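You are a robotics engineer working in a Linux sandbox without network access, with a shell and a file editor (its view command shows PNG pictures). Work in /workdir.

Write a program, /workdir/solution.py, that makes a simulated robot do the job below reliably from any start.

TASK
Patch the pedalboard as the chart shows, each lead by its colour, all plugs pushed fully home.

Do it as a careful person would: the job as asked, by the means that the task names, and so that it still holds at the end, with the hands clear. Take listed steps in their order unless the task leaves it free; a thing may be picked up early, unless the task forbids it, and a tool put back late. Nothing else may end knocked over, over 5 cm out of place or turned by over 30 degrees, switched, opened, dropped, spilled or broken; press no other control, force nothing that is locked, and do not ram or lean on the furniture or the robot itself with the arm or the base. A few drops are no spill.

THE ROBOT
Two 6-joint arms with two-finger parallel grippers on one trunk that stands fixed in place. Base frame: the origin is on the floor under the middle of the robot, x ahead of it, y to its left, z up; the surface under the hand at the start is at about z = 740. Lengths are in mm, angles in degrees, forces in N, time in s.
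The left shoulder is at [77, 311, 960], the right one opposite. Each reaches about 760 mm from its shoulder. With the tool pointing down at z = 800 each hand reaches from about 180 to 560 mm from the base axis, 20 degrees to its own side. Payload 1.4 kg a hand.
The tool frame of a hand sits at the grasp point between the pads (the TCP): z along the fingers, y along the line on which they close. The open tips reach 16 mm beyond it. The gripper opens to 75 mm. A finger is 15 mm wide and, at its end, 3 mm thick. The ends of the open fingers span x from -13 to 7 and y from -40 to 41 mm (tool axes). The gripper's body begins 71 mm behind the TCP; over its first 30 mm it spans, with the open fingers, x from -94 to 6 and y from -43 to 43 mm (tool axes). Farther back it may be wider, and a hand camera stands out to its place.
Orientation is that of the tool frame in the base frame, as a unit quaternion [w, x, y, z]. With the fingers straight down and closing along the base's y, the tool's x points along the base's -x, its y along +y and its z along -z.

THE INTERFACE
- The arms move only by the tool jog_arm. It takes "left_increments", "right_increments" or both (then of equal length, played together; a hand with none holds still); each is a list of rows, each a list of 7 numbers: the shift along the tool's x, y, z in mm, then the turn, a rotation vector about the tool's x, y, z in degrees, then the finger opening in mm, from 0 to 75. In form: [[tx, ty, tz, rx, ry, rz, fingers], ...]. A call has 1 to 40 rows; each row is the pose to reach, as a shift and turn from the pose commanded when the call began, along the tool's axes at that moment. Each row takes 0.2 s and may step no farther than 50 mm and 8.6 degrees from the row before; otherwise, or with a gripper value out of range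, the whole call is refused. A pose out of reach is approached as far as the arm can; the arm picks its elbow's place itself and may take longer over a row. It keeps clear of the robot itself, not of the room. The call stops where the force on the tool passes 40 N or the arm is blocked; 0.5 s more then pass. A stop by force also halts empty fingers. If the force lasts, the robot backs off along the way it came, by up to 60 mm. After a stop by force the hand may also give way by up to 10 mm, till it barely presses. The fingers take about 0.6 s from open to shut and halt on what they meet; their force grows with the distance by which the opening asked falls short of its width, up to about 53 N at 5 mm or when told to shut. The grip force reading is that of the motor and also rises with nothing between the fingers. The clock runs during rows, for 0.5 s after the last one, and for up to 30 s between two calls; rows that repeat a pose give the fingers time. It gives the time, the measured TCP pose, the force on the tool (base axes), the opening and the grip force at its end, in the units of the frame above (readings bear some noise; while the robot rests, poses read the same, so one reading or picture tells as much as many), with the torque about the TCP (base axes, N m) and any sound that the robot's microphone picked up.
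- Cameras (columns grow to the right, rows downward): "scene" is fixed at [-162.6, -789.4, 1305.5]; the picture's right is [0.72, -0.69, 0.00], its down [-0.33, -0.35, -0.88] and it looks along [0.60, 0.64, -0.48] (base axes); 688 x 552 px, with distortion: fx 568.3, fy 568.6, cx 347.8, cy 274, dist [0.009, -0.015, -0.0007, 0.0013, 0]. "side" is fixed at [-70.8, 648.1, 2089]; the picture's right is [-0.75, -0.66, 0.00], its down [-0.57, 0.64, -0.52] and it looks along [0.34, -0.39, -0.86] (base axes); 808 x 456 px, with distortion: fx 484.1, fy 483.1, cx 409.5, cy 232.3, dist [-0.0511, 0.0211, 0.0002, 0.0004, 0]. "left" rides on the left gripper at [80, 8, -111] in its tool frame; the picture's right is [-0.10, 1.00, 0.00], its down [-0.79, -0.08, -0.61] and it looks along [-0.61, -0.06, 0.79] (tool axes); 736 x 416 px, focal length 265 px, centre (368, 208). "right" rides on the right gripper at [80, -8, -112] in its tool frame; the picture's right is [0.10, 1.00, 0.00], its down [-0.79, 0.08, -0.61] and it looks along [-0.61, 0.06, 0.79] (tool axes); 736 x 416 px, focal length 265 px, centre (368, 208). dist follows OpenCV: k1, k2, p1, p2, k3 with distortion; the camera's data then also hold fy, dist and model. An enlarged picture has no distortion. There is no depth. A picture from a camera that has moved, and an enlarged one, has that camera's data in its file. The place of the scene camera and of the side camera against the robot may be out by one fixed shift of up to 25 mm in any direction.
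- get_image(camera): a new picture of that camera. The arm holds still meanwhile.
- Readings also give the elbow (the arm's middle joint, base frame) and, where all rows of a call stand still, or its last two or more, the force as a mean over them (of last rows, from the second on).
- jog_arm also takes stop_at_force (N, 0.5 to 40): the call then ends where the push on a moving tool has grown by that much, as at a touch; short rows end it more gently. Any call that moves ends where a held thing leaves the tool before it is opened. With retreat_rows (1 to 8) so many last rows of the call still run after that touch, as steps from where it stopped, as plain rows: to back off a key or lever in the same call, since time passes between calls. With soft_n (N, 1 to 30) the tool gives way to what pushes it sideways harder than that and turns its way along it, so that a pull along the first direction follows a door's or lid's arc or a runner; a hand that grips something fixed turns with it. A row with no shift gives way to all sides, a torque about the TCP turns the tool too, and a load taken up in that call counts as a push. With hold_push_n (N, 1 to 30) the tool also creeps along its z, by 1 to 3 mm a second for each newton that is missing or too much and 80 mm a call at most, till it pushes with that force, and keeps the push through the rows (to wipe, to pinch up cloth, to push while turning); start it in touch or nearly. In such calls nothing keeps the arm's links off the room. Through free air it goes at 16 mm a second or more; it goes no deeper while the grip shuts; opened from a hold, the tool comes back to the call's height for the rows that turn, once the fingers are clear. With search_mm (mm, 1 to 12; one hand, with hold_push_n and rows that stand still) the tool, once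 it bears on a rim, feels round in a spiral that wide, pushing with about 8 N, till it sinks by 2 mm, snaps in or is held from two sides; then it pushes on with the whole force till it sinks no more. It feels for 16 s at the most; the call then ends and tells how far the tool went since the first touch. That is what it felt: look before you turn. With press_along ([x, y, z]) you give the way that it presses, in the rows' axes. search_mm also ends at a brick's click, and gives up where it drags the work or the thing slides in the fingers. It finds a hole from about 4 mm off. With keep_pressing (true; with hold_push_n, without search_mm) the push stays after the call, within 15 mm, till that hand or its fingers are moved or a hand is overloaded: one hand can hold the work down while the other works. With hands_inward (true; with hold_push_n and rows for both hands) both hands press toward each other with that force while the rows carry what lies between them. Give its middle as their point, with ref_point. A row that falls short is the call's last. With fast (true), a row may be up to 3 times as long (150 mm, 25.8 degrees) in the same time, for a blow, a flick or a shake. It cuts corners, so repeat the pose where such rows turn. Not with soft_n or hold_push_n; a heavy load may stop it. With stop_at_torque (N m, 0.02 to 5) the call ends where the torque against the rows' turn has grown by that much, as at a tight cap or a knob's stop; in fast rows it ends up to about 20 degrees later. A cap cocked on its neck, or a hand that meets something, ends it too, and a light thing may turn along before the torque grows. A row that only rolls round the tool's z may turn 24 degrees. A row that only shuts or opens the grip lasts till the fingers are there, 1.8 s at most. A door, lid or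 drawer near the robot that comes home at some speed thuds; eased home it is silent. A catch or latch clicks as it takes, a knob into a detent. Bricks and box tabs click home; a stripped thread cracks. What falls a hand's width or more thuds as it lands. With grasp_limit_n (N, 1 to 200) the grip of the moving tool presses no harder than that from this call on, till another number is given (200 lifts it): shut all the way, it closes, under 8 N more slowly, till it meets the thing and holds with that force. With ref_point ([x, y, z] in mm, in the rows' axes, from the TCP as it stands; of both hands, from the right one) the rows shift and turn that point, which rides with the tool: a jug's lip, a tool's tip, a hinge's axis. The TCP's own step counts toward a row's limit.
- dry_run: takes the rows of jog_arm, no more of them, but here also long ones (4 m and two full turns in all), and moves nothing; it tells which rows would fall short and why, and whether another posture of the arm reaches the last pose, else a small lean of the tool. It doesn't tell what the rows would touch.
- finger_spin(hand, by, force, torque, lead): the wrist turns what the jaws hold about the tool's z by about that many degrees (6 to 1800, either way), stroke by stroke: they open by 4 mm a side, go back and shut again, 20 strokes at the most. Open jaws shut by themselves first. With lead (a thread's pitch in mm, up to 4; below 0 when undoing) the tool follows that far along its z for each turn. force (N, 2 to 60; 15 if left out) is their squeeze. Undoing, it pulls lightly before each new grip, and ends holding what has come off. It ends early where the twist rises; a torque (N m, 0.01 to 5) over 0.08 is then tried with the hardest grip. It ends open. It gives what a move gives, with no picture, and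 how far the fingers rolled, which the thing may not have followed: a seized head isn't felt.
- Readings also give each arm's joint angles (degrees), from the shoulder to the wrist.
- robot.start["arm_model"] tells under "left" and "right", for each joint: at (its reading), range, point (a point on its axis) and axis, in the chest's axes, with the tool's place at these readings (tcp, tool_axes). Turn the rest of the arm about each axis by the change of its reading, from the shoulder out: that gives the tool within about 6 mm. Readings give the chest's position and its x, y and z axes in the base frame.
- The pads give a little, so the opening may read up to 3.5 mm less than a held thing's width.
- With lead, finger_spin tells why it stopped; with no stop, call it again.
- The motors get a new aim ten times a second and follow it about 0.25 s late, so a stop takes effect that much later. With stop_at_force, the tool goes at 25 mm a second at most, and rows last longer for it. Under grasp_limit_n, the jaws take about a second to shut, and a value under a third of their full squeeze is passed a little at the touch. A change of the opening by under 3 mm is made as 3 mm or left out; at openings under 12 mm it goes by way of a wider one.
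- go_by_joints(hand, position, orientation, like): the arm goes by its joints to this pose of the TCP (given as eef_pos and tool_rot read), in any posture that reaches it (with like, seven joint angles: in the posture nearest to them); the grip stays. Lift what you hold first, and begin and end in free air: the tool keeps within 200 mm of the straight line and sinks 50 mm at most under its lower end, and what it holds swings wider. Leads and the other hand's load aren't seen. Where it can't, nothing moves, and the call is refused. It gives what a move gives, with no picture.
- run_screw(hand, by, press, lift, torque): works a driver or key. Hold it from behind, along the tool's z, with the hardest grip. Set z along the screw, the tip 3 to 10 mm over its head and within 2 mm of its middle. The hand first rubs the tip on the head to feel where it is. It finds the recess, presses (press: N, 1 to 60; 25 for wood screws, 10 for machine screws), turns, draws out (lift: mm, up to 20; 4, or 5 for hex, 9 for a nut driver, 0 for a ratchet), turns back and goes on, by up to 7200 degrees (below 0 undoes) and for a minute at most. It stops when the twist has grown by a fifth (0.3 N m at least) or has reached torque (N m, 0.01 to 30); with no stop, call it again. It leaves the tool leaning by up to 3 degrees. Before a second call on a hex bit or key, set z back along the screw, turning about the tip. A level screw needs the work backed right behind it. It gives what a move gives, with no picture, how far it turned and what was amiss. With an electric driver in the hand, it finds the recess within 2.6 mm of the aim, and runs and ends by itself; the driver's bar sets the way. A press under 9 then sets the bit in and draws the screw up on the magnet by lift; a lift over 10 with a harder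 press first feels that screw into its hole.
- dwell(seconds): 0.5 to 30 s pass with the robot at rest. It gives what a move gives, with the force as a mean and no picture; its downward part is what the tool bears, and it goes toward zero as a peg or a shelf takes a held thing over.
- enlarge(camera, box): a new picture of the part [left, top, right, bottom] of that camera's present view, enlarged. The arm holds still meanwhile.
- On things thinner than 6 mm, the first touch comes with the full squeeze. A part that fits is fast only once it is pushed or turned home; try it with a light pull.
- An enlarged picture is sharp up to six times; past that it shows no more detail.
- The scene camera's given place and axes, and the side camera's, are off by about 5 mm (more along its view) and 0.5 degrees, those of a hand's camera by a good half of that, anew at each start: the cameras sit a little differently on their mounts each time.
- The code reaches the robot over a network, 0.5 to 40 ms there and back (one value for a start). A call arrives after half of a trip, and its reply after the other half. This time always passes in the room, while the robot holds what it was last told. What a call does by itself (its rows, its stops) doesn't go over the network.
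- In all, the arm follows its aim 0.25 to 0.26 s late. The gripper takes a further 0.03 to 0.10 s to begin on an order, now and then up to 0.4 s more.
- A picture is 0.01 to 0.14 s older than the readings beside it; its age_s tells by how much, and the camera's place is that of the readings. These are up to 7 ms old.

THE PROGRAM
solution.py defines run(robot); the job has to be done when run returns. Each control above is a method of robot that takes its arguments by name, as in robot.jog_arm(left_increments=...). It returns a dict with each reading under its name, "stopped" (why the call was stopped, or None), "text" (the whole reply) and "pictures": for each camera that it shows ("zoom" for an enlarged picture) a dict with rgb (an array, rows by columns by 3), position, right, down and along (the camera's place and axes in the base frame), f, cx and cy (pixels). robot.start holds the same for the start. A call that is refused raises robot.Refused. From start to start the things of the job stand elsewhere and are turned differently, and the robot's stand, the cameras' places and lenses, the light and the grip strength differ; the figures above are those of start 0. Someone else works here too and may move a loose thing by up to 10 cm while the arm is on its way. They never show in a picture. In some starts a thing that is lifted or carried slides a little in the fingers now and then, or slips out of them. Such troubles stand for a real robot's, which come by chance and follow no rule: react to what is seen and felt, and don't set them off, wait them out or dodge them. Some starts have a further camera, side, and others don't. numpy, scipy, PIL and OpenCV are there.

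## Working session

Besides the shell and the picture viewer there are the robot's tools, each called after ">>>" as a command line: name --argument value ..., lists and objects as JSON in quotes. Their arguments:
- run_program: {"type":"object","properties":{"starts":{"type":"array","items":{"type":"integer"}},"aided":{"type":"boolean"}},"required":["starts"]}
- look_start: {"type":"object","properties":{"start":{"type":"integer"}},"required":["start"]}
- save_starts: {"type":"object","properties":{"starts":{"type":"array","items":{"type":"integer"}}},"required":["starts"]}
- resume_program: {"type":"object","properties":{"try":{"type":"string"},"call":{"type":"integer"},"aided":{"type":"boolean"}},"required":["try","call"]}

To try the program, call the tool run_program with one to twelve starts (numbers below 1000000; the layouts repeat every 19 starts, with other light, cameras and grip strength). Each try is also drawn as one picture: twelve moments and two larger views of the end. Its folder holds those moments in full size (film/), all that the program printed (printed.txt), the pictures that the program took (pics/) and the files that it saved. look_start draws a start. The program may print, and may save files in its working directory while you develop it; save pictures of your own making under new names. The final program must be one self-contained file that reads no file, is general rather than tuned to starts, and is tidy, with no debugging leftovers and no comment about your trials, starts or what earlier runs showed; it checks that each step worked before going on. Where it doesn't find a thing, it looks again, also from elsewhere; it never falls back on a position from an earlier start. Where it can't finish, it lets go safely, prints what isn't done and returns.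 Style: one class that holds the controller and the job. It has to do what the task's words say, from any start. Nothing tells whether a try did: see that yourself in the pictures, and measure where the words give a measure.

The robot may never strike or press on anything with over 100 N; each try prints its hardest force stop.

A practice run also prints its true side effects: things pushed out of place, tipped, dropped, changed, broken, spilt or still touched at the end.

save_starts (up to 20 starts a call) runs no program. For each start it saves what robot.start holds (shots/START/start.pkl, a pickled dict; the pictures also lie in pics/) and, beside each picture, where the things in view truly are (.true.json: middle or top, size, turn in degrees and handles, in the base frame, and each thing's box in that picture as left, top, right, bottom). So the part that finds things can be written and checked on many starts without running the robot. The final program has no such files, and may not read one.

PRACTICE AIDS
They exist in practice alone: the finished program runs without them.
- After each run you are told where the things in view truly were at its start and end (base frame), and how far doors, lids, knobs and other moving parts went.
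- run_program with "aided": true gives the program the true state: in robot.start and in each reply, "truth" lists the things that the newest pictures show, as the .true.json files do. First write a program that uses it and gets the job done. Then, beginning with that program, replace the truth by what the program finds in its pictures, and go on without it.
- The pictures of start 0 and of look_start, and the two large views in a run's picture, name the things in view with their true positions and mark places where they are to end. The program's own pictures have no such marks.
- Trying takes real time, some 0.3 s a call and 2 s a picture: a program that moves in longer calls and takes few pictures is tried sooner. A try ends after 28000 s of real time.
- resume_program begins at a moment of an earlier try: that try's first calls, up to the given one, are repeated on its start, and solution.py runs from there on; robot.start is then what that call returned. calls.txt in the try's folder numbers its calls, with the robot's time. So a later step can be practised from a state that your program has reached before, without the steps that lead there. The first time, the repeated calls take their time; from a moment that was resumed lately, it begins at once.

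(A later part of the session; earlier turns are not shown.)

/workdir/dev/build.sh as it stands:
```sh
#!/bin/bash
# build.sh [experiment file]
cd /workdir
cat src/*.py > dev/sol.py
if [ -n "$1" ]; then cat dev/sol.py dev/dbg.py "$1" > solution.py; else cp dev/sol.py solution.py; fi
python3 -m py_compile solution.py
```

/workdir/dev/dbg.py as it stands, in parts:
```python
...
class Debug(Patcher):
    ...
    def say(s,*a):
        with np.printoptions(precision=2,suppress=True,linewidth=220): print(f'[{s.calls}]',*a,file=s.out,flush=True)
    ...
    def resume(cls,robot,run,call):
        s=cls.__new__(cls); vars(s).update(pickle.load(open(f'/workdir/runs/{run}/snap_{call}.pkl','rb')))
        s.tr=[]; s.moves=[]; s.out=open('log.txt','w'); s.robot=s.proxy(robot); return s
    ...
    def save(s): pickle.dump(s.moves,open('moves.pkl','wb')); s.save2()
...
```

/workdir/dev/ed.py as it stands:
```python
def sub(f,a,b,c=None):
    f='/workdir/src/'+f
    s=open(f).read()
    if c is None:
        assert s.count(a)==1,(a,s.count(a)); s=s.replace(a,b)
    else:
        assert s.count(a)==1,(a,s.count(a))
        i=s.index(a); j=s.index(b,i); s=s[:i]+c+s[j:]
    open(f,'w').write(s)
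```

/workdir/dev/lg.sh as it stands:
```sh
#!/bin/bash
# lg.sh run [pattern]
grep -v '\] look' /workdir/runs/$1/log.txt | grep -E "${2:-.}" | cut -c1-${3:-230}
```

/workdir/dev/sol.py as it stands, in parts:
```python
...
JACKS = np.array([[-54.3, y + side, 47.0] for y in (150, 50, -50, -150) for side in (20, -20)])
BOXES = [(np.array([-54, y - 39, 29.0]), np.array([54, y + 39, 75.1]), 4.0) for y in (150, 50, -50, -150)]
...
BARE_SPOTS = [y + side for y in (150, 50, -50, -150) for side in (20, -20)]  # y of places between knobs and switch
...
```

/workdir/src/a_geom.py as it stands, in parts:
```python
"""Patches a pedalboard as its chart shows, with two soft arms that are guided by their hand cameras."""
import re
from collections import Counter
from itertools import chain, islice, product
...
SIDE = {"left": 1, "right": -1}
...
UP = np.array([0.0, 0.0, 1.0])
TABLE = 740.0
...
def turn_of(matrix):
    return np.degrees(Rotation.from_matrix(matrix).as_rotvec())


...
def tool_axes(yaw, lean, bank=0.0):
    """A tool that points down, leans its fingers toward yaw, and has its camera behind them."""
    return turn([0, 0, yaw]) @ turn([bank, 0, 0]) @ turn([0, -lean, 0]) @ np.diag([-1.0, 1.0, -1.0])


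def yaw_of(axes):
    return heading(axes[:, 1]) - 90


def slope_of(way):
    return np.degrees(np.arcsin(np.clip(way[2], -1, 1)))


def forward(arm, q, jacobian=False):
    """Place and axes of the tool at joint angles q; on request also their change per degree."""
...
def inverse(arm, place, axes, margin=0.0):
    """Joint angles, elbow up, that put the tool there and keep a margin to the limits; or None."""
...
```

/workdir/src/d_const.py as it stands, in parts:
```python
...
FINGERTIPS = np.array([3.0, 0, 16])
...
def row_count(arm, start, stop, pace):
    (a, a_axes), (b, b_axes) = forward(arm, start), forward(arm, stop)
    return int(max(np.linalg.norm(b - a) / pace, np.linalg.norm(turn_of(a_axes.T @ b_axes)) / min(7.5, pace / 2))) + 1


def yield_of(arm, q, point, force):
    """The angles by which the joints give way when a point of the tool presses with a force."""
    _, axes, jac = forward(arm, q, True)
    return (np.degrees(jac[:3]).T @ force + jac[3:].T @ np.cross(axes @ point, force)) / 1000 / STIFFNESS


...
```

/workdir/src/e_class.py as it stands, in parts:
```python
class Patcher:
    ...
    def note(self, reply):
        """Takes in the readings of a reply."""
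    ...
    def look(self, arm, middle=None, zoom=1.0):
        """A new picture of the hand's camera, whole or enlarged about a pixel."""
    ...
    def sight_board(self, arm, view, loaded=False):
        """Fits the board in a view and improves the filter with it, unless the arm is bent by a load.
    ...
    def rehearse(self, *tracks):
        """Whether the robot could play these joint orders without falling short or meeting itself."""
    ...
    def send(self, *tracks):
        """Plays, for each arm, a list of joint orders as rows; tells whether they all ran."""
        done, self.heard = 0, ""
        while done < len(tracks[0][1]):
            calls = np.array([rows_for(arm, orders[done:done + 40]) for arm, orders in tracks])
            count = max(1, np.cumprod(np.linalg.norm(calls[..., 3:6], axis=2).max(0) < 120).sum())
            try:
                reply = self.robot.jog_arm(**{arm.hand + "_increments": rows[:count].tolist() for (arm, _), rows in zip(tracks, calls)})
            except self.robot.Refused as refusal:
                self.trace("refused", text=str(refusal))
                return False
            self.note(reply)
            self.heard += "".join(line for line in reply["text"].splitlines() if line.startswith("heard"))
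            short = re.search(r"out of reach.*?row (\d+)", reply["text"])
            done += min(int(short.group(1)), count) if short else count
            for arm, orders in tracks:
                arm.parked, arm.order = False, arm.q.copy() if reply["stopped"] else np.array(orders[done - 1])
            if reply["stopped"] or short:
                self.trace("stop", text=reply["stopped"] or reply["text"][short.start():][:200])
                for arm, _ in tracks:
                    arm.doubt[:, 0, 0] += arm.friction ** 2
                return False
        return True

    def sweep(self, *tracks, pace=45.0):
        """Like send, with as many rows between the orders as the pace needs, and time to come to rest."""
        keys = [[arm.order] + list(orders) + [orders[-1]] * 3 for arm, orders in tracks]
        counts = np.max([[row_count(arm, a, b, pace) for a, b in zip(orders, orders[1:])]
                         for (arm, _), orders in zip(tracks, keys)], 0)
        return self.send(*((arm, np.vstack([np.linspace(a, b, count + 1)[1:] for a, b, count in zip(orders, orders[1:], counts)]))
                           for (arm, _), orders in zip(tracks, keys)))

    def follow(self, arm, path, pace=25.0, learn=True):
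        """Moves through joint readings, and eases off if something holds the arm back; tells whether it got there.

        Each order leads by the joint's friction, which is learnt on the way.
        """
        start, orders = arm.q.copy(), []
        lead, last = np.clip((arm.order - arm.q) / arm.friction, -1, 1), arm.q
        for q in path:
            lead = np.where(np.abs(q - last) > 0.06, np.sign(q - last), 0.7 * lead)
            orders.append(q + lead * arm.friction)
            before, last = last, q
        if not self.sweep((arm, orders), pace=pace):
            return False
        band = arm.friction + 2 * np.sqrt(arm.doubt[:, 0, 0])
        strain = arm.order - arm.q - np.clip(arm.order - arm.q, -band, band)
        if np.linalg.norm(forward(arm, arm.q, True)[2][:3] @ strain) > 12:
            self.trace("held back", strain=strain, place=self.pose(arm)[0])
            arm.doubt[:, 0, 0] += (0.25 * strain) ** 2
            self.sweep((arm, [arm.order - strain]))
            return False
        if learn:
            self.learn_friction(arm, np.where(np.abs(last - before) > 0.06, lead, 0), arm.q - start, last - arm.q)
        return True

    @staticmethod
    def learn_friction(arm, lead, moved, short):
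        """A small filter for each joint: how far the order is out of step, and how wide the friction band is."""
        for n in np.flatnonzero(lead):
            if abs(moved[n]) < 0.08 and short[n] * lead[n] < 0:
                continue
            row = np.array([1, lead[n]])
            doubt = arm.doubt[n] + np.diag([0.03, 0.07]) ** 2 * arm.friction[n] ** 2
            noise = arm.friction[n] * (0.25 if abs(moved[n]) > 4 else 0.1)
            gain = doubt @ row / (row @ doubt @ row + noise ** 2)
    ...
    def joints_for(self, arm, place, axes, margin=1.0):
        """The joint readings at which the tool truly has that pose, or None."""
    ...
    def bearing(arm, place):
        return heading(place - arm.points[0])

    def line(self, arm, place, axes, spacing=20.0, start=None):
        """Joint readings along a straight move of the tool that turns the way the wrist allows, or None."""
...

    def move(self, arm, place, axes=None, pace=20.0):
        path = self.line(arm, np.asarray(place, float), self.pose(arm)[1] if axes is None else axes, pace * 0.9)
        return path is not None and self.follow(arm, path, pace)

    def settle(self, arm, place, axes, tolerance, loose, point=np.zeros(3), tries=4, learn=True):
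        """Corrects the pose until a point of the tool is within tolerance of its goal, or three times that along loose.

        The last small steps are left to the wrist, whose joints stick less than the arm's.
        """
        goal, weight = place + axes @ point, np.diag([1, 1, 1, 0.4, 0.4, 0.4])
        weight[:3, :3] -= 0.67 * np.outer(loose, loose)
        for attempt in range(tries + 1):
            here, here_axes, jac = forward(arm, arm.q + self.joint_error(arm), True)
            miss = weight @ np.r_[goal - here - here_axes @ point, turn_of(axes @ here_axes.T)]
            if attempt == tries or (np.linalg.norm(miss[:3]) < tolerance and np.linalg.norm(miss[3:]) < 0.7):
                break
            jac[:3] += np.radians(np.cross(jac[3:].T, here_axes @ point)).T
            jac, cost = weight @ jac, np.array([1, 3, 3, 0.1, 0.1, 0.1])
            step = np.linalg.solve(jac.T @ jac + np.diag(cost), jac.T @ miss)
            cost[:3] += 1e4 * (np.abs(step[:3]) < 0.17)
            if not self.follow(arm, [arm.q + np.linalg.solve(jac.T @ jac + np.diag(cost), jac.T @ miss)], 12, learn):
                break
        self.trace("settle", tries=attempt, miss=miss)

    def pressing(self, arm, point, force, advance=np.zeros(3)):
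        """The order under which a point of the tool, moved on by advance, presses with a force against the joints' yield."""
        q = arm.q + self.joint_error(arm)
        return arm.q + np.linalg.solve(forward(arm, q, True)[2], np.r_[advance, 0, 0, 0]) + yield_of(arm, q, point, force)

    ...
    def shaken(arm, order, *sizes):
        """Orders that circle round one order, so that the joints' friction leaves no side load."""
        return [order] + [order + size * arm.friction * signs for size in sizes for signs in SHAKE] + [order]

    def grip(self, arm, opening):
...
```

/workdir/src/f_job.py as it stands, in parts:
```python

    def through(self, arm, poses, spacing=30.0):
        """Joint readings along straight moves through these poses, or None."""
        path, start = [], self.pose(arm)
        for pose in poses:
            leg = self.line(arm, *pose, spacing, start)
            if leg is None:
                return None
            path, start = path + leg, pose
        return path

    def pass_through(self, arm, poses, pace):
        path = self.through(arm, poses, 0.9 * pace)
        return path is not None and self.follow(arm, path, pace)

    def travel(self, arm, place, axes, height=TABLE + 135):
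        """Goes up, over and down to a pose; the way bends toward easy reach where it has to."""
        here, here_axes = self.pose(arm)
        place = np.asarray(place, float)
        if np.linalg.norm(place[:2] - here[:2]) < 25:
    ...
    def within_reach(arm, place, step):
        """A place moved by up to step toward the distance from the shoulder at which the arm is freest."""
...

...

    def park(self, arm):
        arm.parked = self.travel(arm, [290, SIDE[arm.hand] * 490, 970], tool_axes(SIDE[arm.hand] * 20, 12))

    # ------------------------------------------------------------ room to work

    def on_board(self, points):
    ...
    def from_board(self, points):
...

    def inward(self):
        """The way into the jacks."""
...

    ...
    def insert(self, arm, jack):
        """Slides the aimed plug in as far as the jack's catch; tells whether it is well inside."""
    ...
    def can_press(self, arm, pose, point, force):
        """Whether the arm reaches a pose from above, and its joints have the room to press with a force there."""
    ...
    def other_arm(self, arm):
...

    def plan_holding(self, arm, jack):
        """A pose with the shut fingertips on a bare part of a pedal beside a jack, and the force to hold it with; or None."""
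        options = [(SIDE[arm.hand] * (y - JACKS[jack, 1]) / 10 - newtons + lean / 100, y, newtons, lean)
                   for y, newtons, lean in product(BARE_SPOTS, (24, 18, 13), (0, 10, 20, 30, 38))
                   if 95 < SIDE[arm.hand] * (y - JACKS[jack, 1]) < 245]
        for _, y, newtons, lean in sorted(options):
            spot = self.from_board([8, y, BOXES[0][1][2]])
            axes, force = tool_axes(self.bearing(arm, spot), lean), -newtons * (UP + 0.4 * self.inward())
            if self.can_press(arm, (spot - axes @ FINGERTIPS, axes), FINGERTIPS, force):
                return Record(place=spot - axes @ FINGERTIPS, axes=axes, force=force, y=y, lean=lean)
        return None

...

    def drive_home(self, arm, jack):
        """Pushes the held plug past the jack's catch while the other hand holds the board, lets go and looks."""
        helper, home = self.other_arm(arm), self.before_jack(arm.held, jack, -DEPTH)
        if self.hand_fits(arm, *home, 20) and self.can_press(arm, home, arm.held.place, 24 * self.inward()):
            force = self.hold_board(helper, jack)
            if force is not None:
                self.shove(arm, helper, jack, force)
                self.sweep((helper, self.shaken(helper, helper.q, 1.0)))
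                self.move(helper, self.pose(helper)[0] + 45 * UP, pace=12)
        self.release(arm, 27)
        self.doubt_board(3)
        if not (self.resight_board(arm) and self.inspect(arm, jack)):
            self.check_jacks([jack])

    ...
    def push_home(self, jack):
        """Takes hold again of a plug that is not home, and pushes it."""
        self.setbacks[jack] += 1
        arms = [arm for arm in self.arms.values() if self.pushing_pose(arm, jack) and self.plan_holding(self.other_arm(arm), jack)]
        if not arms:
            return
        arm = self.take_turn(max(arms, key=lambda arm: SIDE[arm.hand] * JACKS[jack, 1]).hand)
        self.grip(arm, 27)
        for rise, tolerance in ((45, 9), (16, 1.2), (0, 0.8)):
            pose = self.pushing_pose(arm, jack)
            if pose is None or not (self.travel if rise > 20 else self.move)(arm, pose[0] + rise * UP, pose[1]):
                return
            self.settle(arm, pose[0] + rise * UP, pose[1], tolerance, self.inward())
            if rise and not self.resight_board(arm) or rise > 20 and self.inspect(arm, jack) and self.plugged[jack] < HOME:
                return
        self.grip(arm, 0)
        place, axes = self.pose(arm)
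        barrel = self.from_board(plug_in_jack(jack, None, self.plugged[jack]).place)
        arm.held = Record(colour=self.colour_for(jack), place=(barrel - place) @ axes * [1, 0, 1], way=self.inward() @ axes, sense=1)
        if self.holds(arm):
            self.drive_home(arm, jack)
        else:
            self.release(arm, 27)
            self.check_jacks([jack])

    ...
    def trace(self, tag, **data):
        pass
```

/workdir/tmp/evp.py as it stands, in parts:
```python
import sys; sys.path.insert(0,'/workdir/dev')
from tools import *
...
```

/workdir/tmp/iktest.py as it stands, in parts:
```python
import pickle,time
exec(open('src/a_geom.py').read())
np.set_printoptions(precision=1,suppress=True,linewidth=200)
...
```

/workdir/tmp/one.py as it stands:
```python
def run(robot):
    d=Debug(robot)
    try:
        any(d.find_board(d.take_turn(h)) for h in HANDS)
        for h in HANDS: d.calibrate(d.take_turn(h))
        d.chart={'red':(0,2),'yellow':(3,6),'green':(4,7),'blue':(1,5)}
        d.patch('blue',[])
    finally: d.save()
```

```bash
cd /workdir && cat > tmp/e1.py <<'E'
import sys; sys.path.insert(0,'/workdir/dev')
from ed import sub
sub('e_class.py','            short = re.search(','    def sweep(self,','''            done += count
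            for arm, orders in tracks:
                arm.parked, arm.order = False, np.array(orders[done - 1])
            if reply["stopped"] or "out of reach" in reply["text"]:
                self.trace("stop", text=reply["stopped"] or reply["text"][reply["text"].index("out of reach"):][:200])
                for arm, _ in tracks:
                    self.relax(arm)
                return False
        return True

    def go_by_joints(self, arm, q):
        """Gives the arm an order that does not depend on the one before; tells whether it was taken."""
        place, axes = forward(arm, q)
        try:
            self.note(self.robot.go_by_joints(hand=arm.hand, position=place.tolist(), like=np.insert(q, 2, 0).tolist(),
                                              orientation=np.roll(Rotation.from_matrix(axes).as_quat(), 1).tolist()))
        except self.robot.Refused as refusal:
            self.trace("refused", text=str(refusal))
            return False
        arm.parked, arm.order = False, q
        return True

    def relax(self, arm):
        """Sets the order to where the arm has got to, so that it stops pressing."""
        if not self.go_by_joints(arm, arm.q):
            arm.order = arm.q
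            arm.doubt[:, 0, 0] += (2 * arm.friction) ** 2

''')
sub('a_geom.py','import re\n','')
sub('e_class.py','re.sub(r"(, \\d+)+", "..", reply["text"])[:200]','__import__("re").sub(r"(, \\d+)+", "..", reply["text"])[:200]')
sub('e_class.py','    def sweep(self,','    @staticmethod\n    def learn_friction','''    def sweep(self, *tracks, pace=45.0):
        """Like send, with as many rows between the orders as the pace needs and time to come to rest, and rehearsed first."""
        keys = [[arm.order] + list(orders) + [orders[-1]] * 3 for arm, orders in tracks]
        counts = np.max([[row_count(arm, a, b, pace) for a, b in zip(orders, orders[1:])]
                         for (arm, _), orders in zip(tracks, keys)], 0)
        tracks = [(arm, np.vstack([np.linspace(a, b, count + 1)[1:] for a, b, count in zip(orders, orders[1:], counts)]))
                  for (arm, _), orders in zip(tracks, keys)]
        return self.rehearse(*tracks) and self.send(*tracks)

    @staticmethod
    def orders_for(arm, path):
        """Orders that lead these joint readings by the joints' friction."""
        lead, orders = np.clip((arm.order - arm.q) / arm.friction, -1, 1), []
        for last, q in zip([arm.q] + path, path):
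            lead = np.where(np.abs(q - last) > 0.06, np.sign(q - last), 0.7 * lead)
            orders.append(q + lead * arm.friction)
        return orders

    def follow(self, arm, path, pace=25.0, learn=True):
        """Moves through joint readings, and eases off if something holds the arm back; tells whether it got there."""
        start, last_step = arm.q, path[-1] - ([arm.q] + path)[-2]
        if not self.sweep((arm, self.orders_for(arm, path)), pace=pace):
            return False
        band = arm.friction + 2 * np.sqrt(arm.doubt[:, 0, 0])
        strain = arm.order - arm.q - np.clip(arm.order - arm.q, -band, band)
        if np.linalg.norm(forward(arm, arm.q, True)[2][:3] @ strain) > 12:
            self.trace("held back", strain=strain, place=self.pose(arm)[0])
            self.relax(arm)
            return False
        if learn:
            self.learn_friction(arm, np.sign(last_step) * (np.abs(last_step) > 0.06), arm.q - start, path[-1] - arm.q)
        return True

''')
sub('e_class.py','    def move(self, arm, place','    def settle(self','''    def through(self, arm, poses, spacing=30.0):
        """Joint readings along straight moves through these poses, or None if the arm cannot go that way."""
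        path, start = [], self.pose(arm)
        for pose in poses:
            leg = self.line(arm, *pose, spacing, start)
            if leg is None:
                return None
            path, start = path + leg, pose
        return path if self.rehearse((arm, self.orders_for(arm, path))) else None

    def pass_through(self, arm, poses, pace):
        path = self.through(arm, poses, 0.9 * pace)
        return path is not None and self.follow(arm, path, pace)

    def move(self, arm, place, axes=None, pace=20.0):
        return self.pass_through(arm, [(place, self.pose(arm)[1] if axes is None else axes)], pace)

''')
sub('f_job.py','''
    def through(self, arm, poses, spacing=30.0):''','    @staticmethod\n    def within_reach','''
    def route(self, arm, place, axes):
        """Joint readings that go up, over and down to a pose, or None; the way bends toward easy reach where it has to."""
        here, here_axes = self.pose(arm)
        place = np.asarray(place, float)
        if self.joints_for(arm, place, axes, -1.0) is None:
            return None
        height = TABLE + 135 if np.linalg.norm(place[:2] - here[:2]) > 25 else 0
        for bend in (0, 15, 40, 80):
            over = [self.within_reach(arm, np.r_[spot[:2], max(spot[2], height)], bend) for spot in (here, place)]
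            poses = [(over[0], here_axes), (over[1], axes), (place, axes)]
            if bend:
                middle = self.within_reach(arm, (over[0] + over[1]) / 2, 2 * bend)
                poses.insert(1, (middle, tool_axes(self.bearing(arm, middle), 20)))
            path = self.through(arm, poses)
            if path is not None:
                return path
        return self.arc(arm, place, axes)

    def arc(self, arm, place, axes):
        """Joint readings that raise the arm at its shoulder, swing it over a pose and lower it; or None."""
        ends = [arm.q, self.joints_for(arm, place, axes, -1.0)]
        raised = [next((q - [0, lift, 0, 0, 0, 0] for lift in range(0, 40, 2)
                        if forward(arm, q - [0, lift, 0, 0, 0, 0])[0][2] > TABLE + 190), q) for q in ends]
        path = list(np.linspace(*raised, 12)) + [ends[1]]
        return path if self.rehearse((arm, self.orders_for(arm, path))) else None

    def travel(self, arm, place, axes):
        path = self.route(arm, place, axes)
        if path is None:
            self.trace("no way", start=self.pose(arm)[0], stop=place)
        return path is not None and self.follow(arm, path, 35)

''')
sub('f_job.py','    def park(self, arm):','    # ------------------------------------------------------------ room','''    def park(self, arm):
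        pose = np.array([290, SIDE[arm.hand] * 490, 970]), tool_axes(SIDE[arm.hand] * 20, 12)
        arm.parked = any(self.travel(arm, *pose) for _ in range(2)) or self.go_by_joints(arm, inverse(arm, *pose))

''')
sub('f_job.py','    def plan_holding(self, arm, jack):','    def drive_home(','''    def holds_for(self, arm, jack):
        """Poses, the best first, with the shut fingertips on a bare part of a pedal beside a jack, and the force to hold it with."""
        options = [(SIDE[arm.hand] * (y - JACKS[jack, 1]) / 10 - newtons + lean / 100 + abs(away) / 20, y, newtons, lean, away)
                   for y, newtons, lean, away in product(BARE_SPOTS, (24, 18, 13), (0, 10, 20, 30, 38), (0, 30))
                   if 95 < SIDE[arm.hand] * (y - JACKS[jack, 1]) < 245]
        for _, y, newtons, lean, away in sorted(options):
            spot = np.array([8, y, BOXES[0][1][2]])
            axes = tool_axes(self.bearing(arm, self.from_board(spot)) + SIDE[arm.hand] * away, lean)
            force = -newtons * (UP + 0.4 * self.inward())
            if self.can_press(arm, (self.from_board(spot) - axes @ FINGERTIPS, axes), FINGERTIPS, force):
                yield Record(spot=spot, axes=axes, force=force)

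    def over_hold(self, hold, rise):
        return self.from_board(hold.spot) - hold.axes @ FINGERTIPS + rise * UP, hold.axes

    def can_assist(self, helper, hold, arm):
        """Whether a hand can get to a hold and press there while the other one pushes its plug, without the arms meeting."""
        path, q = self.route(helper, *self.over_hold(hold, 45)), self.joints_for(helper, *self.over_hold(hold, 0))
        if path is None:
            return False
        press, firm = q + 1.1 * yield_of(helper, q, FINGERTIPS, hold.force), self.pressing(arm, arm.held.place, 28 * self.inward())
        return self.rehearse((helper, path[::-3][::-1] + [q, press, press]),
                             (arm, [arm.order] * (len(path[::3]) + 2) + [firm]))

    def hold_board(self, helper, arm, jack):
        """Sets a hand's fingertips on a pedal; returns the force with which they can keep the board from sliding, or None."""
        hold = next((hold for hold in islice(self.holds_for(helper, jack), 60) if self.can_assist(helper, hold, arm)), None)
        if hold is None or not self.travel(helper, *self.over_hold(hold, 45)):
            return None
        self.grip(helper, 0)
        self.sight_board(helper, self.look(helper))
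        self.trace("holding", hand=helper.hand, spot=hold.spot, yaw=yaw_of(hold.axes), slope=slope_of(hold.axes[:, 2]), force=hold.force)
        if not self.pass_through(helper, [self.over_hold(hold, rise) for rise in (22, 1)], 7):
            return None
        touch = self.shaken(helper, self.pressing(helper, FINGERTIPS, -5 * UP, -2 * UP), 1.0)
        return hold.force if self.sweep((helper, touch), pace=15) else None

''')
sub('f_job.py','force = self.hold_board(helper, jack)','force = self.hold_board(helper, arm, jack)')
sub('f_job.py','self.plan_holding(self.other_arm(arm), jack)]','any(self.holds_for(self.other_arm(arm), jack))]')
E
python3 tmp/e1.py; grep -n "travel(.*height\|travel(.*TABLE" src/*.py; dev/build.sh tmp/one.py
```

```text
(no output)
```

>>> run_program --starts '[7,15,16]' --aided true

```text
start 7: the program ran to its end; ended at 380 s after 390 calls; force stops 0; side effects: none; picture: runs/031_start7/film.png
truly, at the start (base frame, mm): red pedal lead middle [643.0, 625.0, 743.0]; red patch plug middle [538.0, 661.0, 747.0], turned -99.0 degrees; red patch plug middle [532.0, 620.0, 747.0], turned -99.0 degrees; yellow pedal lead middle [679.0, -311.0, 743.0]; yellow patch plug middle [574.0, -275.0, 747.0], turned -98.0 degrees; yellow patch plug middle [568.0, -317.0, 747.0], turned -98.0 degrees; green pedal lead middle [553.0, -369.0, 743.0]; green patch plug middle [442.0, -366.0, 747.0], turned -81.0 degrees; green patch plug middle [449.0, -408.0, 747.0], turned -81.0 degrees; blue pedal lead middle [557.0, 576.0, 743.0]; blue patch plug middle [446.0, 592.0, 747.0], turned -81.0 degrees; blue patch plug middle [452.0, 550.0, 747.0], turned -81.0 degrees; pedalboard middle [513.0, 130.0, 789.0], turned -102.0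 degrees; patching work board middle [499.0, 133.0, 751.0], turned -102.0 degrees
truly, at the end (base frame, mm): red pedal lead middle [643.0, 625.0, 743.0]; red patch plug middle [538.0, 661.0, 747.0], turned -99.0 degrees; red patch plug middle [532.0, 620.0, 747.0], turned -98.0 degrees; yellow pedal lead middle [679.0, -311.0, 743.0]; yellow patch plug middle [574.0, -275.0, 747.0], turned -98.0 degrees; yellow patch plug middle [568.0, -317.0, 747.0], turned -98.0 degrees; green pedal lead middle [553.0, -369.0, 743.0]; green patch plug middle [442.0, -366.0, 747.0], turned -81.0 degrees; green patch plug middle [449.0, -408.0, 747.0], turned -81.0 degrees; blue pedal lead middle [374.0, 194.0, 767.0]; blue patch plug middle [443.0, 74.0, 787.0], turned 77.0 degrees; blue patch plug middle [485.0, 270.0, 787.0], turned 78.0 degrees; pedalboard middle [516.0, 130.0, 789.0], turned -102.0 degrees; patching work board middle [501.0, 133.0, 751.0], turned -102.0 degrees; patch chart middle [814.0, 51.0, 873.0], turned -101.0 degrees; guitar pickup leaflet middle [399.0, 452.0, 558.0], turned -90.0 degrees

start 15: the program ran to its end; ended at 482 s after 491 calls; force stops 0; side effects: none; picture: runs/031_start15/film.png
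truly, at the start (base frame, mm): red pedal lead middle [629.0, 436.0, 743.0]; red patch plug middle [520.0, 459.0, 747.0], turned -91.0 degrees; red patch plug middle [519.0, 417.0, 747.0], turned -91.0 degrees; yellow pedal lead middle [671.0, -521.0, 743.0]; yellow patch plug middle [560.0, -528.0, 747.0], turned -75.0 degrees; yellow patch plug middle [571.0, -569.0, 747.0], turned -75.0 degrees; green pedal lead middle [469.0, -640.0, 743.0]; green patch plug middle [383.0, -570.0, 747.0], turned -118.0 degrees; green patch plug middle [363.0, -607.0, 747.0], turned -119.0 degrees; blue pedal lead middle [480.0, 301.0, 743.0]; blue patch plug middle [394.0, 371.0, 747.0], turned -119.0 degrees; blue patch plug middle [374.0, 335.0, 747.0], turned -119.0 degrees
truly, at the end (base frame, mm): red pedal lead middle [629.0, 436.0, 743.0]; red patch plug middle [520.0, 459.0, 747.0], turned -91.0 degrees; red patch plug middle [519.0, 417.0, 747.0], turned -91.0 degrees; yellow pedal lead middle [671.0, -521.0, 743.0]; yellow patch plug middle [560.0, -528.0, 747.0], turned -75.0 degrees; yellow patch plug middle [571.0, -569.0, 747.0], turned -75.0 degrees; green pedal lead middle [469.0, -640.0, 743.0]; green patch plug middle [383.0, -570.0, 747.0], turned -118.0 degrees; green patch plug middle [363.0, -607.0, 747.0], turned -119.0 degrees; blue pedal lead middle [368.0, -129.0, 778.0]; blue patch plug middle [452.0, -225.0, 787.0], turned -87.0 degrees; blue patch plug middle [452.0, -26.0, 787.0], turned -86.0 degrees; pedalboard middle [518.0, -152.0, 789.0], turned -87.0 degrees; patching work board middle [503.0, -153.0, 751.0], turned -87.0 degrees; patch chart middle [826.0, -81.0, 873.0], turned -85.0 degrees
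truly, parts that move: teal box left front ear turns from 90 (shut) to 0 (open) degrees: -0 at the start, -0 to -0 on the way, -0 at the end; teal box left side turns from 90 (shut) to 0 (open) degrees: 0 at the start, 0 to 0 on the way, 0 at the end

start 16: the program ran to its end; ended at 337 s after 442 calls; force stops 0; side effects: none; picture: runs/031_start16/film.png
truly, at the start (base frame, mm): red pedal lead middle [526.0, 573.0, 743.0]; red patch plug middle [415.0, 563.0, 747.0], turned -74.0 degrees; red patch plug middle [427.0, 522.0, 747.0], turned -74.0 degrees; yellow pedal lead middle [406.0, -552.0, 749.0]; yellow patch plug middle [323.0, -479.0, 747.0], turned -121.0 degrees; yellow patch plug middle [302.0, -515.0, 747.0], turned -121.0 degrees; green pedal lead middle [539.0, -515.0, 743.0]; green patch plug middle [431.0, -537.0, 747.0], turned -68.0 degrees; green patch plug middle [446.0, -576.0, 747.0], turned -68.0 degrees; blue pedal lead middle [519.0, 494.0, 743.0]; blue patch plug middle [411.0, 469.0, 747.0], turned -66.0 degrees; blue patch plug middle [428.0, 430.0, 747.0], turned -66.0 degrees; pedalboard middle [422.0, -27.0, 789.0], turned -83.0 degrees; patching work board middle [408.0, -29.0, 751.0], turned -83.0 degrees
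truly, at the end (base frame, mm): red pedal lead middle [526.0, 573.0, 743.0]; red patch plug middle [415.0, 563.0, 747.0], turned -74.0 degrees; red patch plug middle [427.0, 522.0, 747.0], turned -74.0 degrees; yellow pedal lead middle [406.0, -552.0, 749.0]; yellow patch plug middle [323.0, -479.0, 747.0], turned -121.0 degrees; yellow patch plug middle [302.0, -515.0, 747.0], turned -121.0 degrees; green pedal lead middle [539.0, -515.0, 743.0]; green patch plug middle [431.0, -537.0, 747.0], turned -68.0 degrees; green patch plug middle [446.0, -576.0, 747.0], turned -68.0 degrees; blue pedal lead middle [268.0, -16.0, 771.0]; blue patch plug middle [374.0, -103.0, 787.0], turned 96.0 degrees; blue patch plug middle [350.0, 95.0, 787.0], turned 98.0 degrees; pedalboard middle [424.0, -27.0, 789.0], turned -83.0 degrees; patching work board middle [409.0, -29.0, 751.0], turned -83.0 degrees; patch chart middle [777.0, -95.0, 873.0], turned -87.0 degrees
```

```bash
cd /workdir; for s in 7 15 16; do echo == $s; cat runs/031_start$s/printed.txt | tail -5; dev/lg.sh 031_start$s 'holding|shove|stop|held back|plan|SNAP d|no way|inspect|rehears|refus' 220 | head -40; done
```

```text
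== 7
[94] plan hand=left colour=blue lean=24 jack=5
[172] SNAP drive_home {'hand': 'left', 'jack': 5}
[174] rehearsal text=left hand would fall short: row 10 (row 10: the arm would meet the other arm; short by 214.0 mm and 43.0 degrees; another posture of the arm reaches the last pose)
[181] holding hand=right spot=[   8.  -170.    75.1] yaw=30.96 slope=-70.0 force=[ -9.39   1.99 -24.  ]
[190] shove n=20 heard= off=[21.5   0.64  2.46] jack=5 helper=[   7.78 -169.4    92.25]
[192] shove n=22 heard=heard: snap off=[31.53  0.2   4.36] jack=5 helper=[   8.06 -170.06   91.35]
[205] inspect jack=5 gap=-0.28 share=0.91 place=[-17.52  -0.09   0.25] way=[1.   0.01 0.  ]
[218] plan hand=left colour=blue lean=24 jack=1
[292] SNAP drive_home {'hand': 'left', 'jack': 1}
[298] holding hand=right spot=[  8.  -30.   75.1] yaw=40.52 slope=-52.0 force=[ -9.38   2.03 -24.  ]
[307] shove n=20 heard= off=[20.43 -0.2   3.88] jack=1 helper=[  5.1  -36.69  91.33]
[309] shove n=22 heard= off=[21.38 -0.19  3.72] jack=1 helper=[  5.64 -37.19  91.04]
[311] stop text=stopped in row 12 (right hand): the arm was blocked (hand on something outside); the commanded pose is now the measured one
[313] shove n=24 heard= off=[20.33 -0.08  2.8 ] jack=1 helper=[  6.2  -36.71  92.52]
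[326] inspect jack=1 gap=9.63 share=0.89 place=[-27.43  -0.51   0.18] way=[1.   0.01 0.02]
[334] inspect jack=1 gap=9.76 share=0.89 place=[-27.56  -0.49   0.26] way=[1.   0.01 0.01]
[354] SNAP drive_home {'hand': 'left', 'jack': 1}
[360] holding hand=right spot=[  8.  -30.   75.1] yaw=40.46 slope=-52.0 force=[ -9.38   2.04 -24.  ]
[369] shove n=20 heard= off=[20.7   0.02  1.08] jack=1 helper=[  4.31 -37.15  91.8 ]
[371] shove n=22 heard= off=[20.95 -0.03  1.11] jack=1 helper=[  3.35 -36.67  91.47]
[373] shove n=24 heard= off=[21.65  0.02  1.25] jack=1 helper=[  4.15 -37.13  91.78]
[375] stop text=stopped in row 12 (right hand): the arm was blocked (hand on something outside); the commanded pose is now the measured one
[377] shove n=26 heard=heard: snap off=[29.05  0.69  3.14] jack=1 helper=[  3.89 -35.9   92.67]
[390] inspect jack=1 gap=0.56 share=0.93 place=[-18.36  -0.07   0.36] way=[1.   0.   0.01]
== 15
[134] plan hand=left colour=blue lean=24 jack=1
[226] SNAP drive_home {'hand': 'left', 'jack': 1}
[233] holding hand=right spot=[ 8.  30.  75.1] yaw=21.43 slope=-80.0 force=[ -9.58  -0.59 -24.  ]
[242] shove n=20 heard= off=[22.7   3.25  1.34] jack=1 helper=[10.7  32.34 91.56]
[244] shove n=22 heard= off=[23.99  3.25  1.46] jack=1 helper=[11.02 32.36 91.16]
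[246] shove n=24 heard=heard: snap off=[33.85  3.44  3.11] jack=1 helper=[11.32 32.18 91.22]
[259] inspect jack=1 gap=-0.38 share=0.7 place=[-17.42  -0.32   0.26] way=[1.   0.01 0.03]
[276] plan hand=right colour=blue lean=24 jack=5
[358] SNAP drive_home {'hand': 'right', 'jack': 5}
[365] holding hand=left spot=[ 8.  30.  75.1] yaw=-41.79 slope=-52.0 force=[ -9.58  -0.56 -24.  ]
[374] stop text=stopped in row 10 (left hand): the arm was blocked (hand on something outside); the commanded pose is now the measured one
[376] shove n=20 heard= off=[20.51  1.43  1.05] jack=5 helper=[ 0.93 34.42 91.85]
[389] inspect jack=5 gap=10.18 share=0.6 place=[-27.98   0.54  -0.04] way=[ 1.   -0.01  0.02]
[397] inspect jack=5 gap=11.1 share=0.74 place=[-28.9    0.56   0.38] way=[ 1.   -0.01  0.01]
[411] SNAP drive_home {'hand': 'right', 'jack': 5}
[417] holding hand=left spot=[ 8.  30.  75.1] yaw=-41.67 slope=-52.0 force=[ -9.58  -0.6  -24.  ]
[426] stop text=stopped in row 9 (left hand): the arm was blocked (hand on something outside); the commanded pose is now the measured one
[428] shove n=20 heard= off=[17.93 -0.47  0.02] jack=5 helper=[ 1.78 33.96 93.03]
[441] inspect jack=5 gap=11.41 share=0.74 place=[-29.21   0.42   0.22] way=[ 1.   -0.01  0.02]
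[449] inspect jack=5 gap=11.4 share=0.73 place=[-29.2    0.46   0.26] way=[ 1.   -0.01  0.02]
[461] SNAP drive_home {'hand': 'right', 'jack': 5}
[467] holding hand=left spot=[ 8.  30.  75.1] yaw=-41.65 slope=-52.0 force=[ -9.58  -0.63 -24.  ]
[476] stop text=stopped in row 9 (left hand): the arm was blocked (hand on something outside); the commanded pose is now the measured one
[478] shove n=20 heard= off=[17.47  0.94 -0.02] jack=5 helper=[ 1.83 35.03 91.52]
[491] inspect jack=5 gap=11.43 share=0.71 place=[-29.23   0.24   0.11] way=[ 1.   -0.01  0.02]
== 16
[96] plan hand=left colour=blue lean=24 jack=5
[176] SNAP drive_home {'hand': 'left', 'jack': 5}
[178] rehearsal text=left hand would fall short: row 8 (row 8: the arm would meet the other arm; short by 18.0 mm and 4.0 degrees; another posture of the arm reaches the last pose) count=8
[180] rehearsal text=left hand would fall short: row 8 (row 8: the arm would meet the other arm; short by 106.0 mm and 22.0 degrees; another posture of the arm reaches the last pose) count=8
[182] rehearsal text=left hand would fall short: row 8 (row 8: the arm would meet the other arm; short by 163.0 mm and 33.0 degrees; another posture of the arm reaches the last pose)
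[184] rehearsal text=left hand would fall short: row 8 (row 8: the arm would meet the other arm; short by 173.0 mm and 35.0 degrees; another posture of the arm reaches the last pose)
[185] rehearsal text=right hand would fall short: row 12.. (row 12: the arm would meet the other arm; short by 12.0 mm and 1.0 degrees; no clear posture reaches the last pose from here; it does with the tool turned by [1
[186] rehearsal text=right hand would fall short: row 13.. (row 13: the arm would meet the other arm; short by 11.0 mm and 1.0 degrees; no clear posture reaches the last pose from here; it does with the tool turned by [1
[187] rehearsal text=right hand would fall short: row 13.. (row 13: the arm would meet the other arm; short by 3.0 mm and 0.0 degrees; no clear posture reaches the last pose from here; it does with the tool turned by [13
[188] rehearsal text=right hand would fall short: row 14.. (row 14: the arm would meet the other arm; short by 6.0 mm and 1.0 degrees; no clear posture reaches the last pose from here; it does with the tool turned by [13
[189] rehearsal text=right hand would fall short: row 12.. (row 12: the arm would meet the other arm; short by 8.0 mm and 0.0 degrees; no clear posture reaches the last pose from here; it does with the tool turned by [13
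[190] rehearsal text=right hand would fall short: row 12.. (row 12: the arm would meet the other arm; short by 23.0 mm and 0.0 degrees; no clear posture reaches the last pose from here; it does with the tool turned by [-
[191] rehearsal text=right hand would fall short: row 13.. (row 13: the arm would meet the other arm; short by 14.0 mm and 1.0 degrees; no clear posture reaches the last pose from here; it does with the tool turned by [-
[192] rehearsal text=right hand would fall short: row 14.. (row 14: the arm would meet the other arm; short by 26.0 mm and 1.0 degrees; no clear posture reaches the last pose from here; it does with the tool turned by [-
[193] rehearsal text=right hand would fall short: row 14.. (row 14: the arm would meet the other arm; short by 10.0 mm and 1.0 degrees; no clear posture reaches the last pose from here; it does with the tool turned by [-
[194] rehearsal text=right hand would fall short: row 12.. (row 12: the arm would meet the other arm; short by 36.0 mm and 1.0 degrees; no clear posture reaches the last pose from here; it does with the tool turned by [-
[195] rehearsal text=right hand would fall short: row 12.. (row 12: the arm would meet the other arm; short by 29.0 mm and 1.0 degrees; no clear posture reaches the last pose from here; it does with the tool turned by [-
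[196] rehearsal text=right hand would fall short: row 13.. (row 13: the arm would meet the other arm; short by 11.0 mm and 0.0 degrees; no clear posture reaches the last pose from here; it does with the tool turned by [7
[197] rehearsal text=right hand would fall short: row 14.. (row 14: the arm would meet the other arm; short by 30.0 mm and 1.0 degrees; no clear posture reaches the last pose from here; it does with the tool turned by [1
[198] rehearsal text=right hand would fall short: row 14.. (row 14: the arm would meet the other arm; short by 16.0 mm and 1.0 degrees; no clear posture reaches the last pose from here; it does with the tool turned by [1
[199] rehearsal text=right hand would fall short: row 11.. (row 11: the arm would meet the other arm; short by 15.0 mm and 1.0 degrees; no clear posture reaches the last pose from here; it does with the tool turned by [7
[200] rehearsal text=right hand would fall short: row 12.. (row 12: the arm would meet the other arm; short by 22.0 mm and 1.0 degrees; no clear posture reaches the last pose from here; it does with the tool turned by [1
[201] rehearsal text=right hand would fall short: row 13.. (row 13: the arm would meet the other arm; short by 11.0 mm and 1.0 degrees; no clear posture reaches the last pose from here; it does with the tool turned by [1
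[202] rehearsal text=right hand would fall short: row 14.. (row 14: the arm would meet the other arm; short by 33.0 mm and 4.0 degrees; no clear posture reaches the last pose from here; it does with the tool turned by [1
[203] rehearsal text=right hand would fall short: row 14.. (row 14: the arm would meet the other arm; short by 23.0 mm and 2.0 degrees; no clear posture reaches the last pose from here; it does with the tool turned by [1
[204] rehearsal text=right hand would fall short: row 11.. (row 11: the arm would meet the other arm; short by 20.0 mm and 2.0 degrees; another posture of the arm reaches the last pose) count=13
[206] rehearsal text=left hand would fall short: row 8 (row 8: the arm would meet the other arm; short by 7.0 mm and 1.0 degrees; another posture of the arm reaches the last pose) count=8
[208] rehearsal text=left hand would fall short: row 8 (row 8: the arm would meet the other arm; short by 82.0 mm and 17.0 degrees; another posture of the arm reaches the last pose) count=8
[210] rehearsal text=left hand would fall short: row 8 (row 8: the arm would meet the other arm; short by 163.0 mm and 33.0 degrees; another posture of the arm reaches the last pose)
[212] rehearsal text=left hand would fall short: row 8 (row 8: the arm would meet the other arm; short by 173.0 mm and 35.0 degrees; another posture of the arm reaches the last pose)
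[214] rehearsal text=left hand would fall short: row 8 (row 8: the arm would meet the other arm; short by 173.0 mm and 35.0 degrees; another posture of the arm reaches the last pose)
[215] rehearsal text=right hand would fall short: row 12.. (row 12: the arm would meet the other arm; short by 12.0 mm and 1.0 degrees; no clear posture reaches the last pose from here; it does with the tool turned by [1
[216] rehearsal text=right hand would fall short: row 13.. (row 13: the arm would meet the other arm; short by 11.0 mm and 1.0 degrees; no clear posture reaches the last pose from here; it does with the tool turned by [1
[217] rehearsal text=right hand would fall short: row 13.. (row 13: the arm would meet the other arm; short by 3.0 mm and 0.0 degrees; no clear posture reaches the last pose from here; it does with the tool turned by [13
[218] rehearsal text=right hand would fall short: row 14.. (row 14: the arm would meet the other arm; short by 6.0 mm and 1.0 degrees; no clear posture reaches the last pose from here; it does with the tool turned by [13
[219] rehearsal text=right hand would fall short: row 12.. (row 12: the arm would meet the other arm; short by 8.0 mm and 0.0 degrees; no clear posture reaches the last pose from here; it does with the tool turned by [13
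[220] rehearsal text=right hand would fall short: row 12.. (row 12: the arm would meet the other arm; short by 23.0 mm and 0.0 degrees; no clear posture reaches the last pose from here; it does with the tool turned by [-
[221] rehearsal text=right hand would fall short: row 13.. (row 13: the arm would meet the other arm; short by 14.0 mm and 1.0 degrees; no clear posture reaches the last pose from here; it does with the tool turned by [-
[222] rehearsal text=right hand would fall short: row 14.. (row 14: the arm would meet the other arm; short by 26.0 mm and 1.0 degrees; no clear posture reaches the last pose from here; it does with the tool turned by [-
[223] rehearsal text=right hand would fall short: row 14.. (row 14: the arm would meet the other arm; short by 10.0 mm and 1.0 degrees; no clear posture reaches the last pose from here; it does with the tool turned by [-
```

```bash
cd /workdir && dev/lg.sh 031_start16 'holding|shove|stop|held back|plan|SNAP d|no way|inspect|refus' 220 | head -40
cat > tmp/x2.py <<'E'
def run(robot):
    d=Debug.resume(robot,'031_start15',358); r=d.robot
    try:
        arm=d.arms[d.extra['hand']]; jack=d.extra['jack']; h=d.other_arm(arm)
        F=d.hold_board(h,arm,jack)
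        def tr(a,order,n,label):
            q0=a.q.copy(); p0,A0=forward(a,q0); p1,A1=forward(a,order)
            k=row_count(a,a.order,order,45)
            ok=d.send((a,list(np.linspace(a.order,order,k+1)[1:])+[order]*n))
            d.say(label,'ok' if ok else 'STOP','ramp',k,'lead',order-q0,'mm',p1-p0,np.linalg.norm(p1-p0).round(),'deg',np.linalg.norm(turn_of(A1@A0.T)).round(),'F',d.force(a))
            d.sweep((a,[d.pressing(a,FINGERTIPS,-5*UP)]))
        for n in (14,18,21,24,27):
            tr(h,d.pressing(h,FINGERTIPS,-n*UP),12,f'down {n}')
        for n in (14,18,21,24):
            tr(h,d.pressing(h,FINGERTIPS,-n*(UP+.4*d.inward())),12,f'back {n}')
    finally: d.save()
E
dev/build.sh tmp/x2.py
```

```text
[96] plan hand=left colour=blue lean=24 jack=5
[176] SNAP drive_home {'hand': 'left', 'jack': 5}
[246] holding hand=right spot=[   8.  -170.    75.1] yaw=15.95 slope=-90.0 force=[ -5.15  -0.7  -13.  ]
[255] shove n=20 heard=heard: snap off=[33.07  2.45  2.52] jack=5 helper=[  14.32 -166.62   91.09]
[268] inspect jack=5 gap=-0.38 share=0.73 place=[-17.42  -0.4    0.18] way=[1.   0.01 0.02]
[277] no way start=[ 351.37 -101.79  847.32] stop=[210.56 288.65 900.  ]
[282] no way start=[ 351.37 -101.79  847.32] stop=[210.56 288.65 900.  ]
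[287] plan hand=right colour=blue lean=18 jack=1
[364] SNAP drive_home {'hand': 'right', 'jack': 1}
[370] inspect jack=1 gap=12.59 share=0.69 place=[-30.39  -0.6    0.05] way=[ 1.   -0.    0.02]
[379] inspect jack=1 gap=12.58 share=0.77 place=[-30.38  -0.5    0.13] way=[1.   0.02 0.03]
[399] SNAP drive_home {'hand': 'left', 'jack': 1}
[412] holding hand=right spot=[ 8.  30.  75.1] yaw=40.23 slope=-52.0 force=[ -9.52  -1.27 -24.  ]
[421] shove n=20 heard= off=[20.58  2.63  0.66] jack=1 helper=[ 3.73 28.33 90.95]
[423] shove n=22 heard= off=[21.25  3.    0.81] jack=1 helper=[ 3.94 28.49 90.89]
[425] shove n=24 heard= off=[28.39  2.84  2.65] jack=1 helper=[ 4.08 28.32 90.97]
[427] stop text=out of reach, approached as far as the arm can: row 17 (row 17: the arm would meet the other arm; short by 28.0 mm and 5.0 degrees)
[429] shove n=26 heard=heard: snap off=[30.36  2.68  2.45] jack=1 helper=[ 4.99 28.2  91.5 ]
[442] inspect jack=1 gap=-0.37 share=0.74 place=[-17.43  -0.53   0.17] way=[1.   0.01 0.02]
```

>>> resume_program --try "031_start15" --call 358 --aided true

```text
start 15: the program ran to its end; ended at 412 s after 47 calls; force stops 0; side effects: pb pedals is still touched; pb blue lead a is still touched; picture: runs/032_start15/film.png
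truly, at the start (base frame, mm): red pedal lead middle [629.0, 436.0, 743.0]; red patch plug middle [520.0, 459.0, 747.0], turned -91.0 degrees; red patch plug middle [519.0, 417.0, 747.0], turned -91.0 degrees; yellow pedal lead middle [671.0, -521.0, 743.0]; yellow patch plug middle [560.0, -528.0, 747.0], turned -75.0 degrees; yellow patch plug middle [571.0, -569.0, 747.0], turned -75.0 degrees; green pedal lead middle [469.0, -640.0, 743.0]; green patch plug middle [383.0, -570.0, 747.0], turned -118.0 degrees; green patch plug middle [363.0, -607.0, 747.0], turned -119.0 degrees; blue pedal lead middle [480.0, 301.0, 743.0]; blue patch plug middle [394.0, 371.0, 747.0], turned -119.0 degrees; blue patch plug middle [374.0, 335.0, 747.0], turned -119.0 degrees
truly, at the end (base frame, mm): red pedal lead middle [629.0, 436.0, 743.0]; red patch plug middle [520.0, 459.0, 747.0], turned -91.0 degrees; red patch plug middle [519.0, 417.0, 747.0], turned -91.0 degrees; yellow pedal lead middle [671.0, -521.0, 743.0]; yellow patch plug middle [560.0, -528.0, 747.0], turned -75.0 degrees; yellow patch plug middle [571.0, -569.0, 747.0], turned -75.0 degrees; green pedal lead middle [469.0, -640.0, 743.0]; green patch plug middle [383.0, -570.0, 747.0], turned -118.0 degrees; green patch plug middle [363.0, -607.0, 747.0], turned -119.0 degrees; blue pedal lead middle [365.0, -129.0, 778.0]; blue patch plug middle [449.0, -225.0, 787.0], turned -88.0 degrees; blue patch plug middle [451.0, -25.0, 787.0], turned -86.0 degrees; pedalboard middle [517.0, -152.0, 789.0], turned -87.0 degrees; patching work board middle [502.0, -153.0, 751.0], turned -87.0 degrees; patch chart middle [826.0, -81.0, 873.0], turned -85.0 degrees; teal box left front ear middle [416.0,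 -418.0, 426.0], turned to -0.0 degrees (shut 90.0, open 0.0)
truly, parts that move: teal box left front ear turns from 90 (shut) to 0 (open) degrees: -0 at the start, -0 to -0 on the way, -0 at the end; teal box left side turns from 90 (shut) to 0 (open) degrees: 0 at the start, 0 to 0 on the way, 0 at the end
```

```bash
cd /workdir; dev/lg.sh 032_start15 'holding|down|back|stop' 250
```

```text
[365] holding hand=left spot=[ 8.  30.  75.1] yaw=-41.79 slope=-52.0 force=[ -9.58  -0.56 -24.  ]
[371] down 14 ok ramp 2 lead [ 0.    6.04  3.7   8.66 -0.01  0.  ] mm [-52.36  47.98 -92.81] 117.0 deg 18.0 F [-0.5  0.5 13.1]
[374] stop text=stopped in row 15 (left hand): the arm was blocked (hand on something outside); the commanded pose is now the measured one
[375] down 18 STOP ramp 3 lead [ 0.    7.76  4.74 11.06 -0.01  0.  ] mm [ -69.1    63.54 -114.53] 148.0 deg 24.0 F [-0.3  0.5  1.2]
[378] stop text=stopped in row 15 (left hand): the arm was blocked (hand on something outside); the commanded pose is now the measured one
[379] down 21 STOP ramp 3 lead [ 0.    9.06  5.53 12.92 -0.02  0.01] mm [ -82.44   75.72 -129.68] 171.0 deg 28.0 F [-5.3  4.7  0. ]
[382] stop text=stopped in row 16 (left hand): the arm was blocked (hand on something outside); the commanded pose is now the measured one
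[383] down 24 STOP ramp 4 lead [ 0.   10.35  6.32 14.7   0.01 -0.  ] mm [ -95.64   88.   -143.41] 194.0 deg 31.0 F [-4.1  3.5  0.8]
[386] stop text=stopped in row 7 (left hand): the arm was blocked (hand on something outside); the commanded pose is now the measured one
[387] down 27 STOP ramp 4 lead [ 0.   11.64  7.11 16.62  0.02 -0.  ] mm [-109.93  101.   -156.23] 216.0 deg 35.0 F [-4.8  4.6  0. ]
[390] stop text=stopped in row 15 (left hand): the arm was blocked (hand on something outside); the commanded pose is now the measured one
[391] back 14 STOP ramp 3 lead [ 1.77  6.45  4.46 13.46 -4.15  1.07] mm [ -91.88   44.96 -102.37] 145.0 deg 25.0 F [-4.9  5.5 -1.2]
[394] stop text=stopped in row 16 (left hand): the arm was blocked (hand on something outside); the commanded pose is now the measured one
[395] back 18 STOP ramp 4 lead [ 2.28  8.29  5.73 17.32 -5.33  1.37] mm [-119.99   61.54 -123.42] 183.0 deg 32.0 F [-0.5  1.   0. ]
[398] stop text=stopped in row 17 (left hand): the arm was blocked (hand on something outside); the commanded pose is now the measured one
[399] back 21 STOP ramp 5 lead [ 2.66  9.68  6.7  20.28 -6.2   1.6 ] mm [-141.49   74.89 -136.76] 211.0 deg 37.0 F [0.  0.3 1.2]
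[402] stop text=stopped in row 8 (left hand): the arm was blocked (hand on something outside); the commanded pose is now the measured one
[403] back 24 STOP ramp 5 lead [ 3.04 11.05  7.66 23.2  -7.08  1.83] mm [-162.85   88.57 -147.93] 237.0 deg 43.0 F [-3.6  2.3 -0.1]
```

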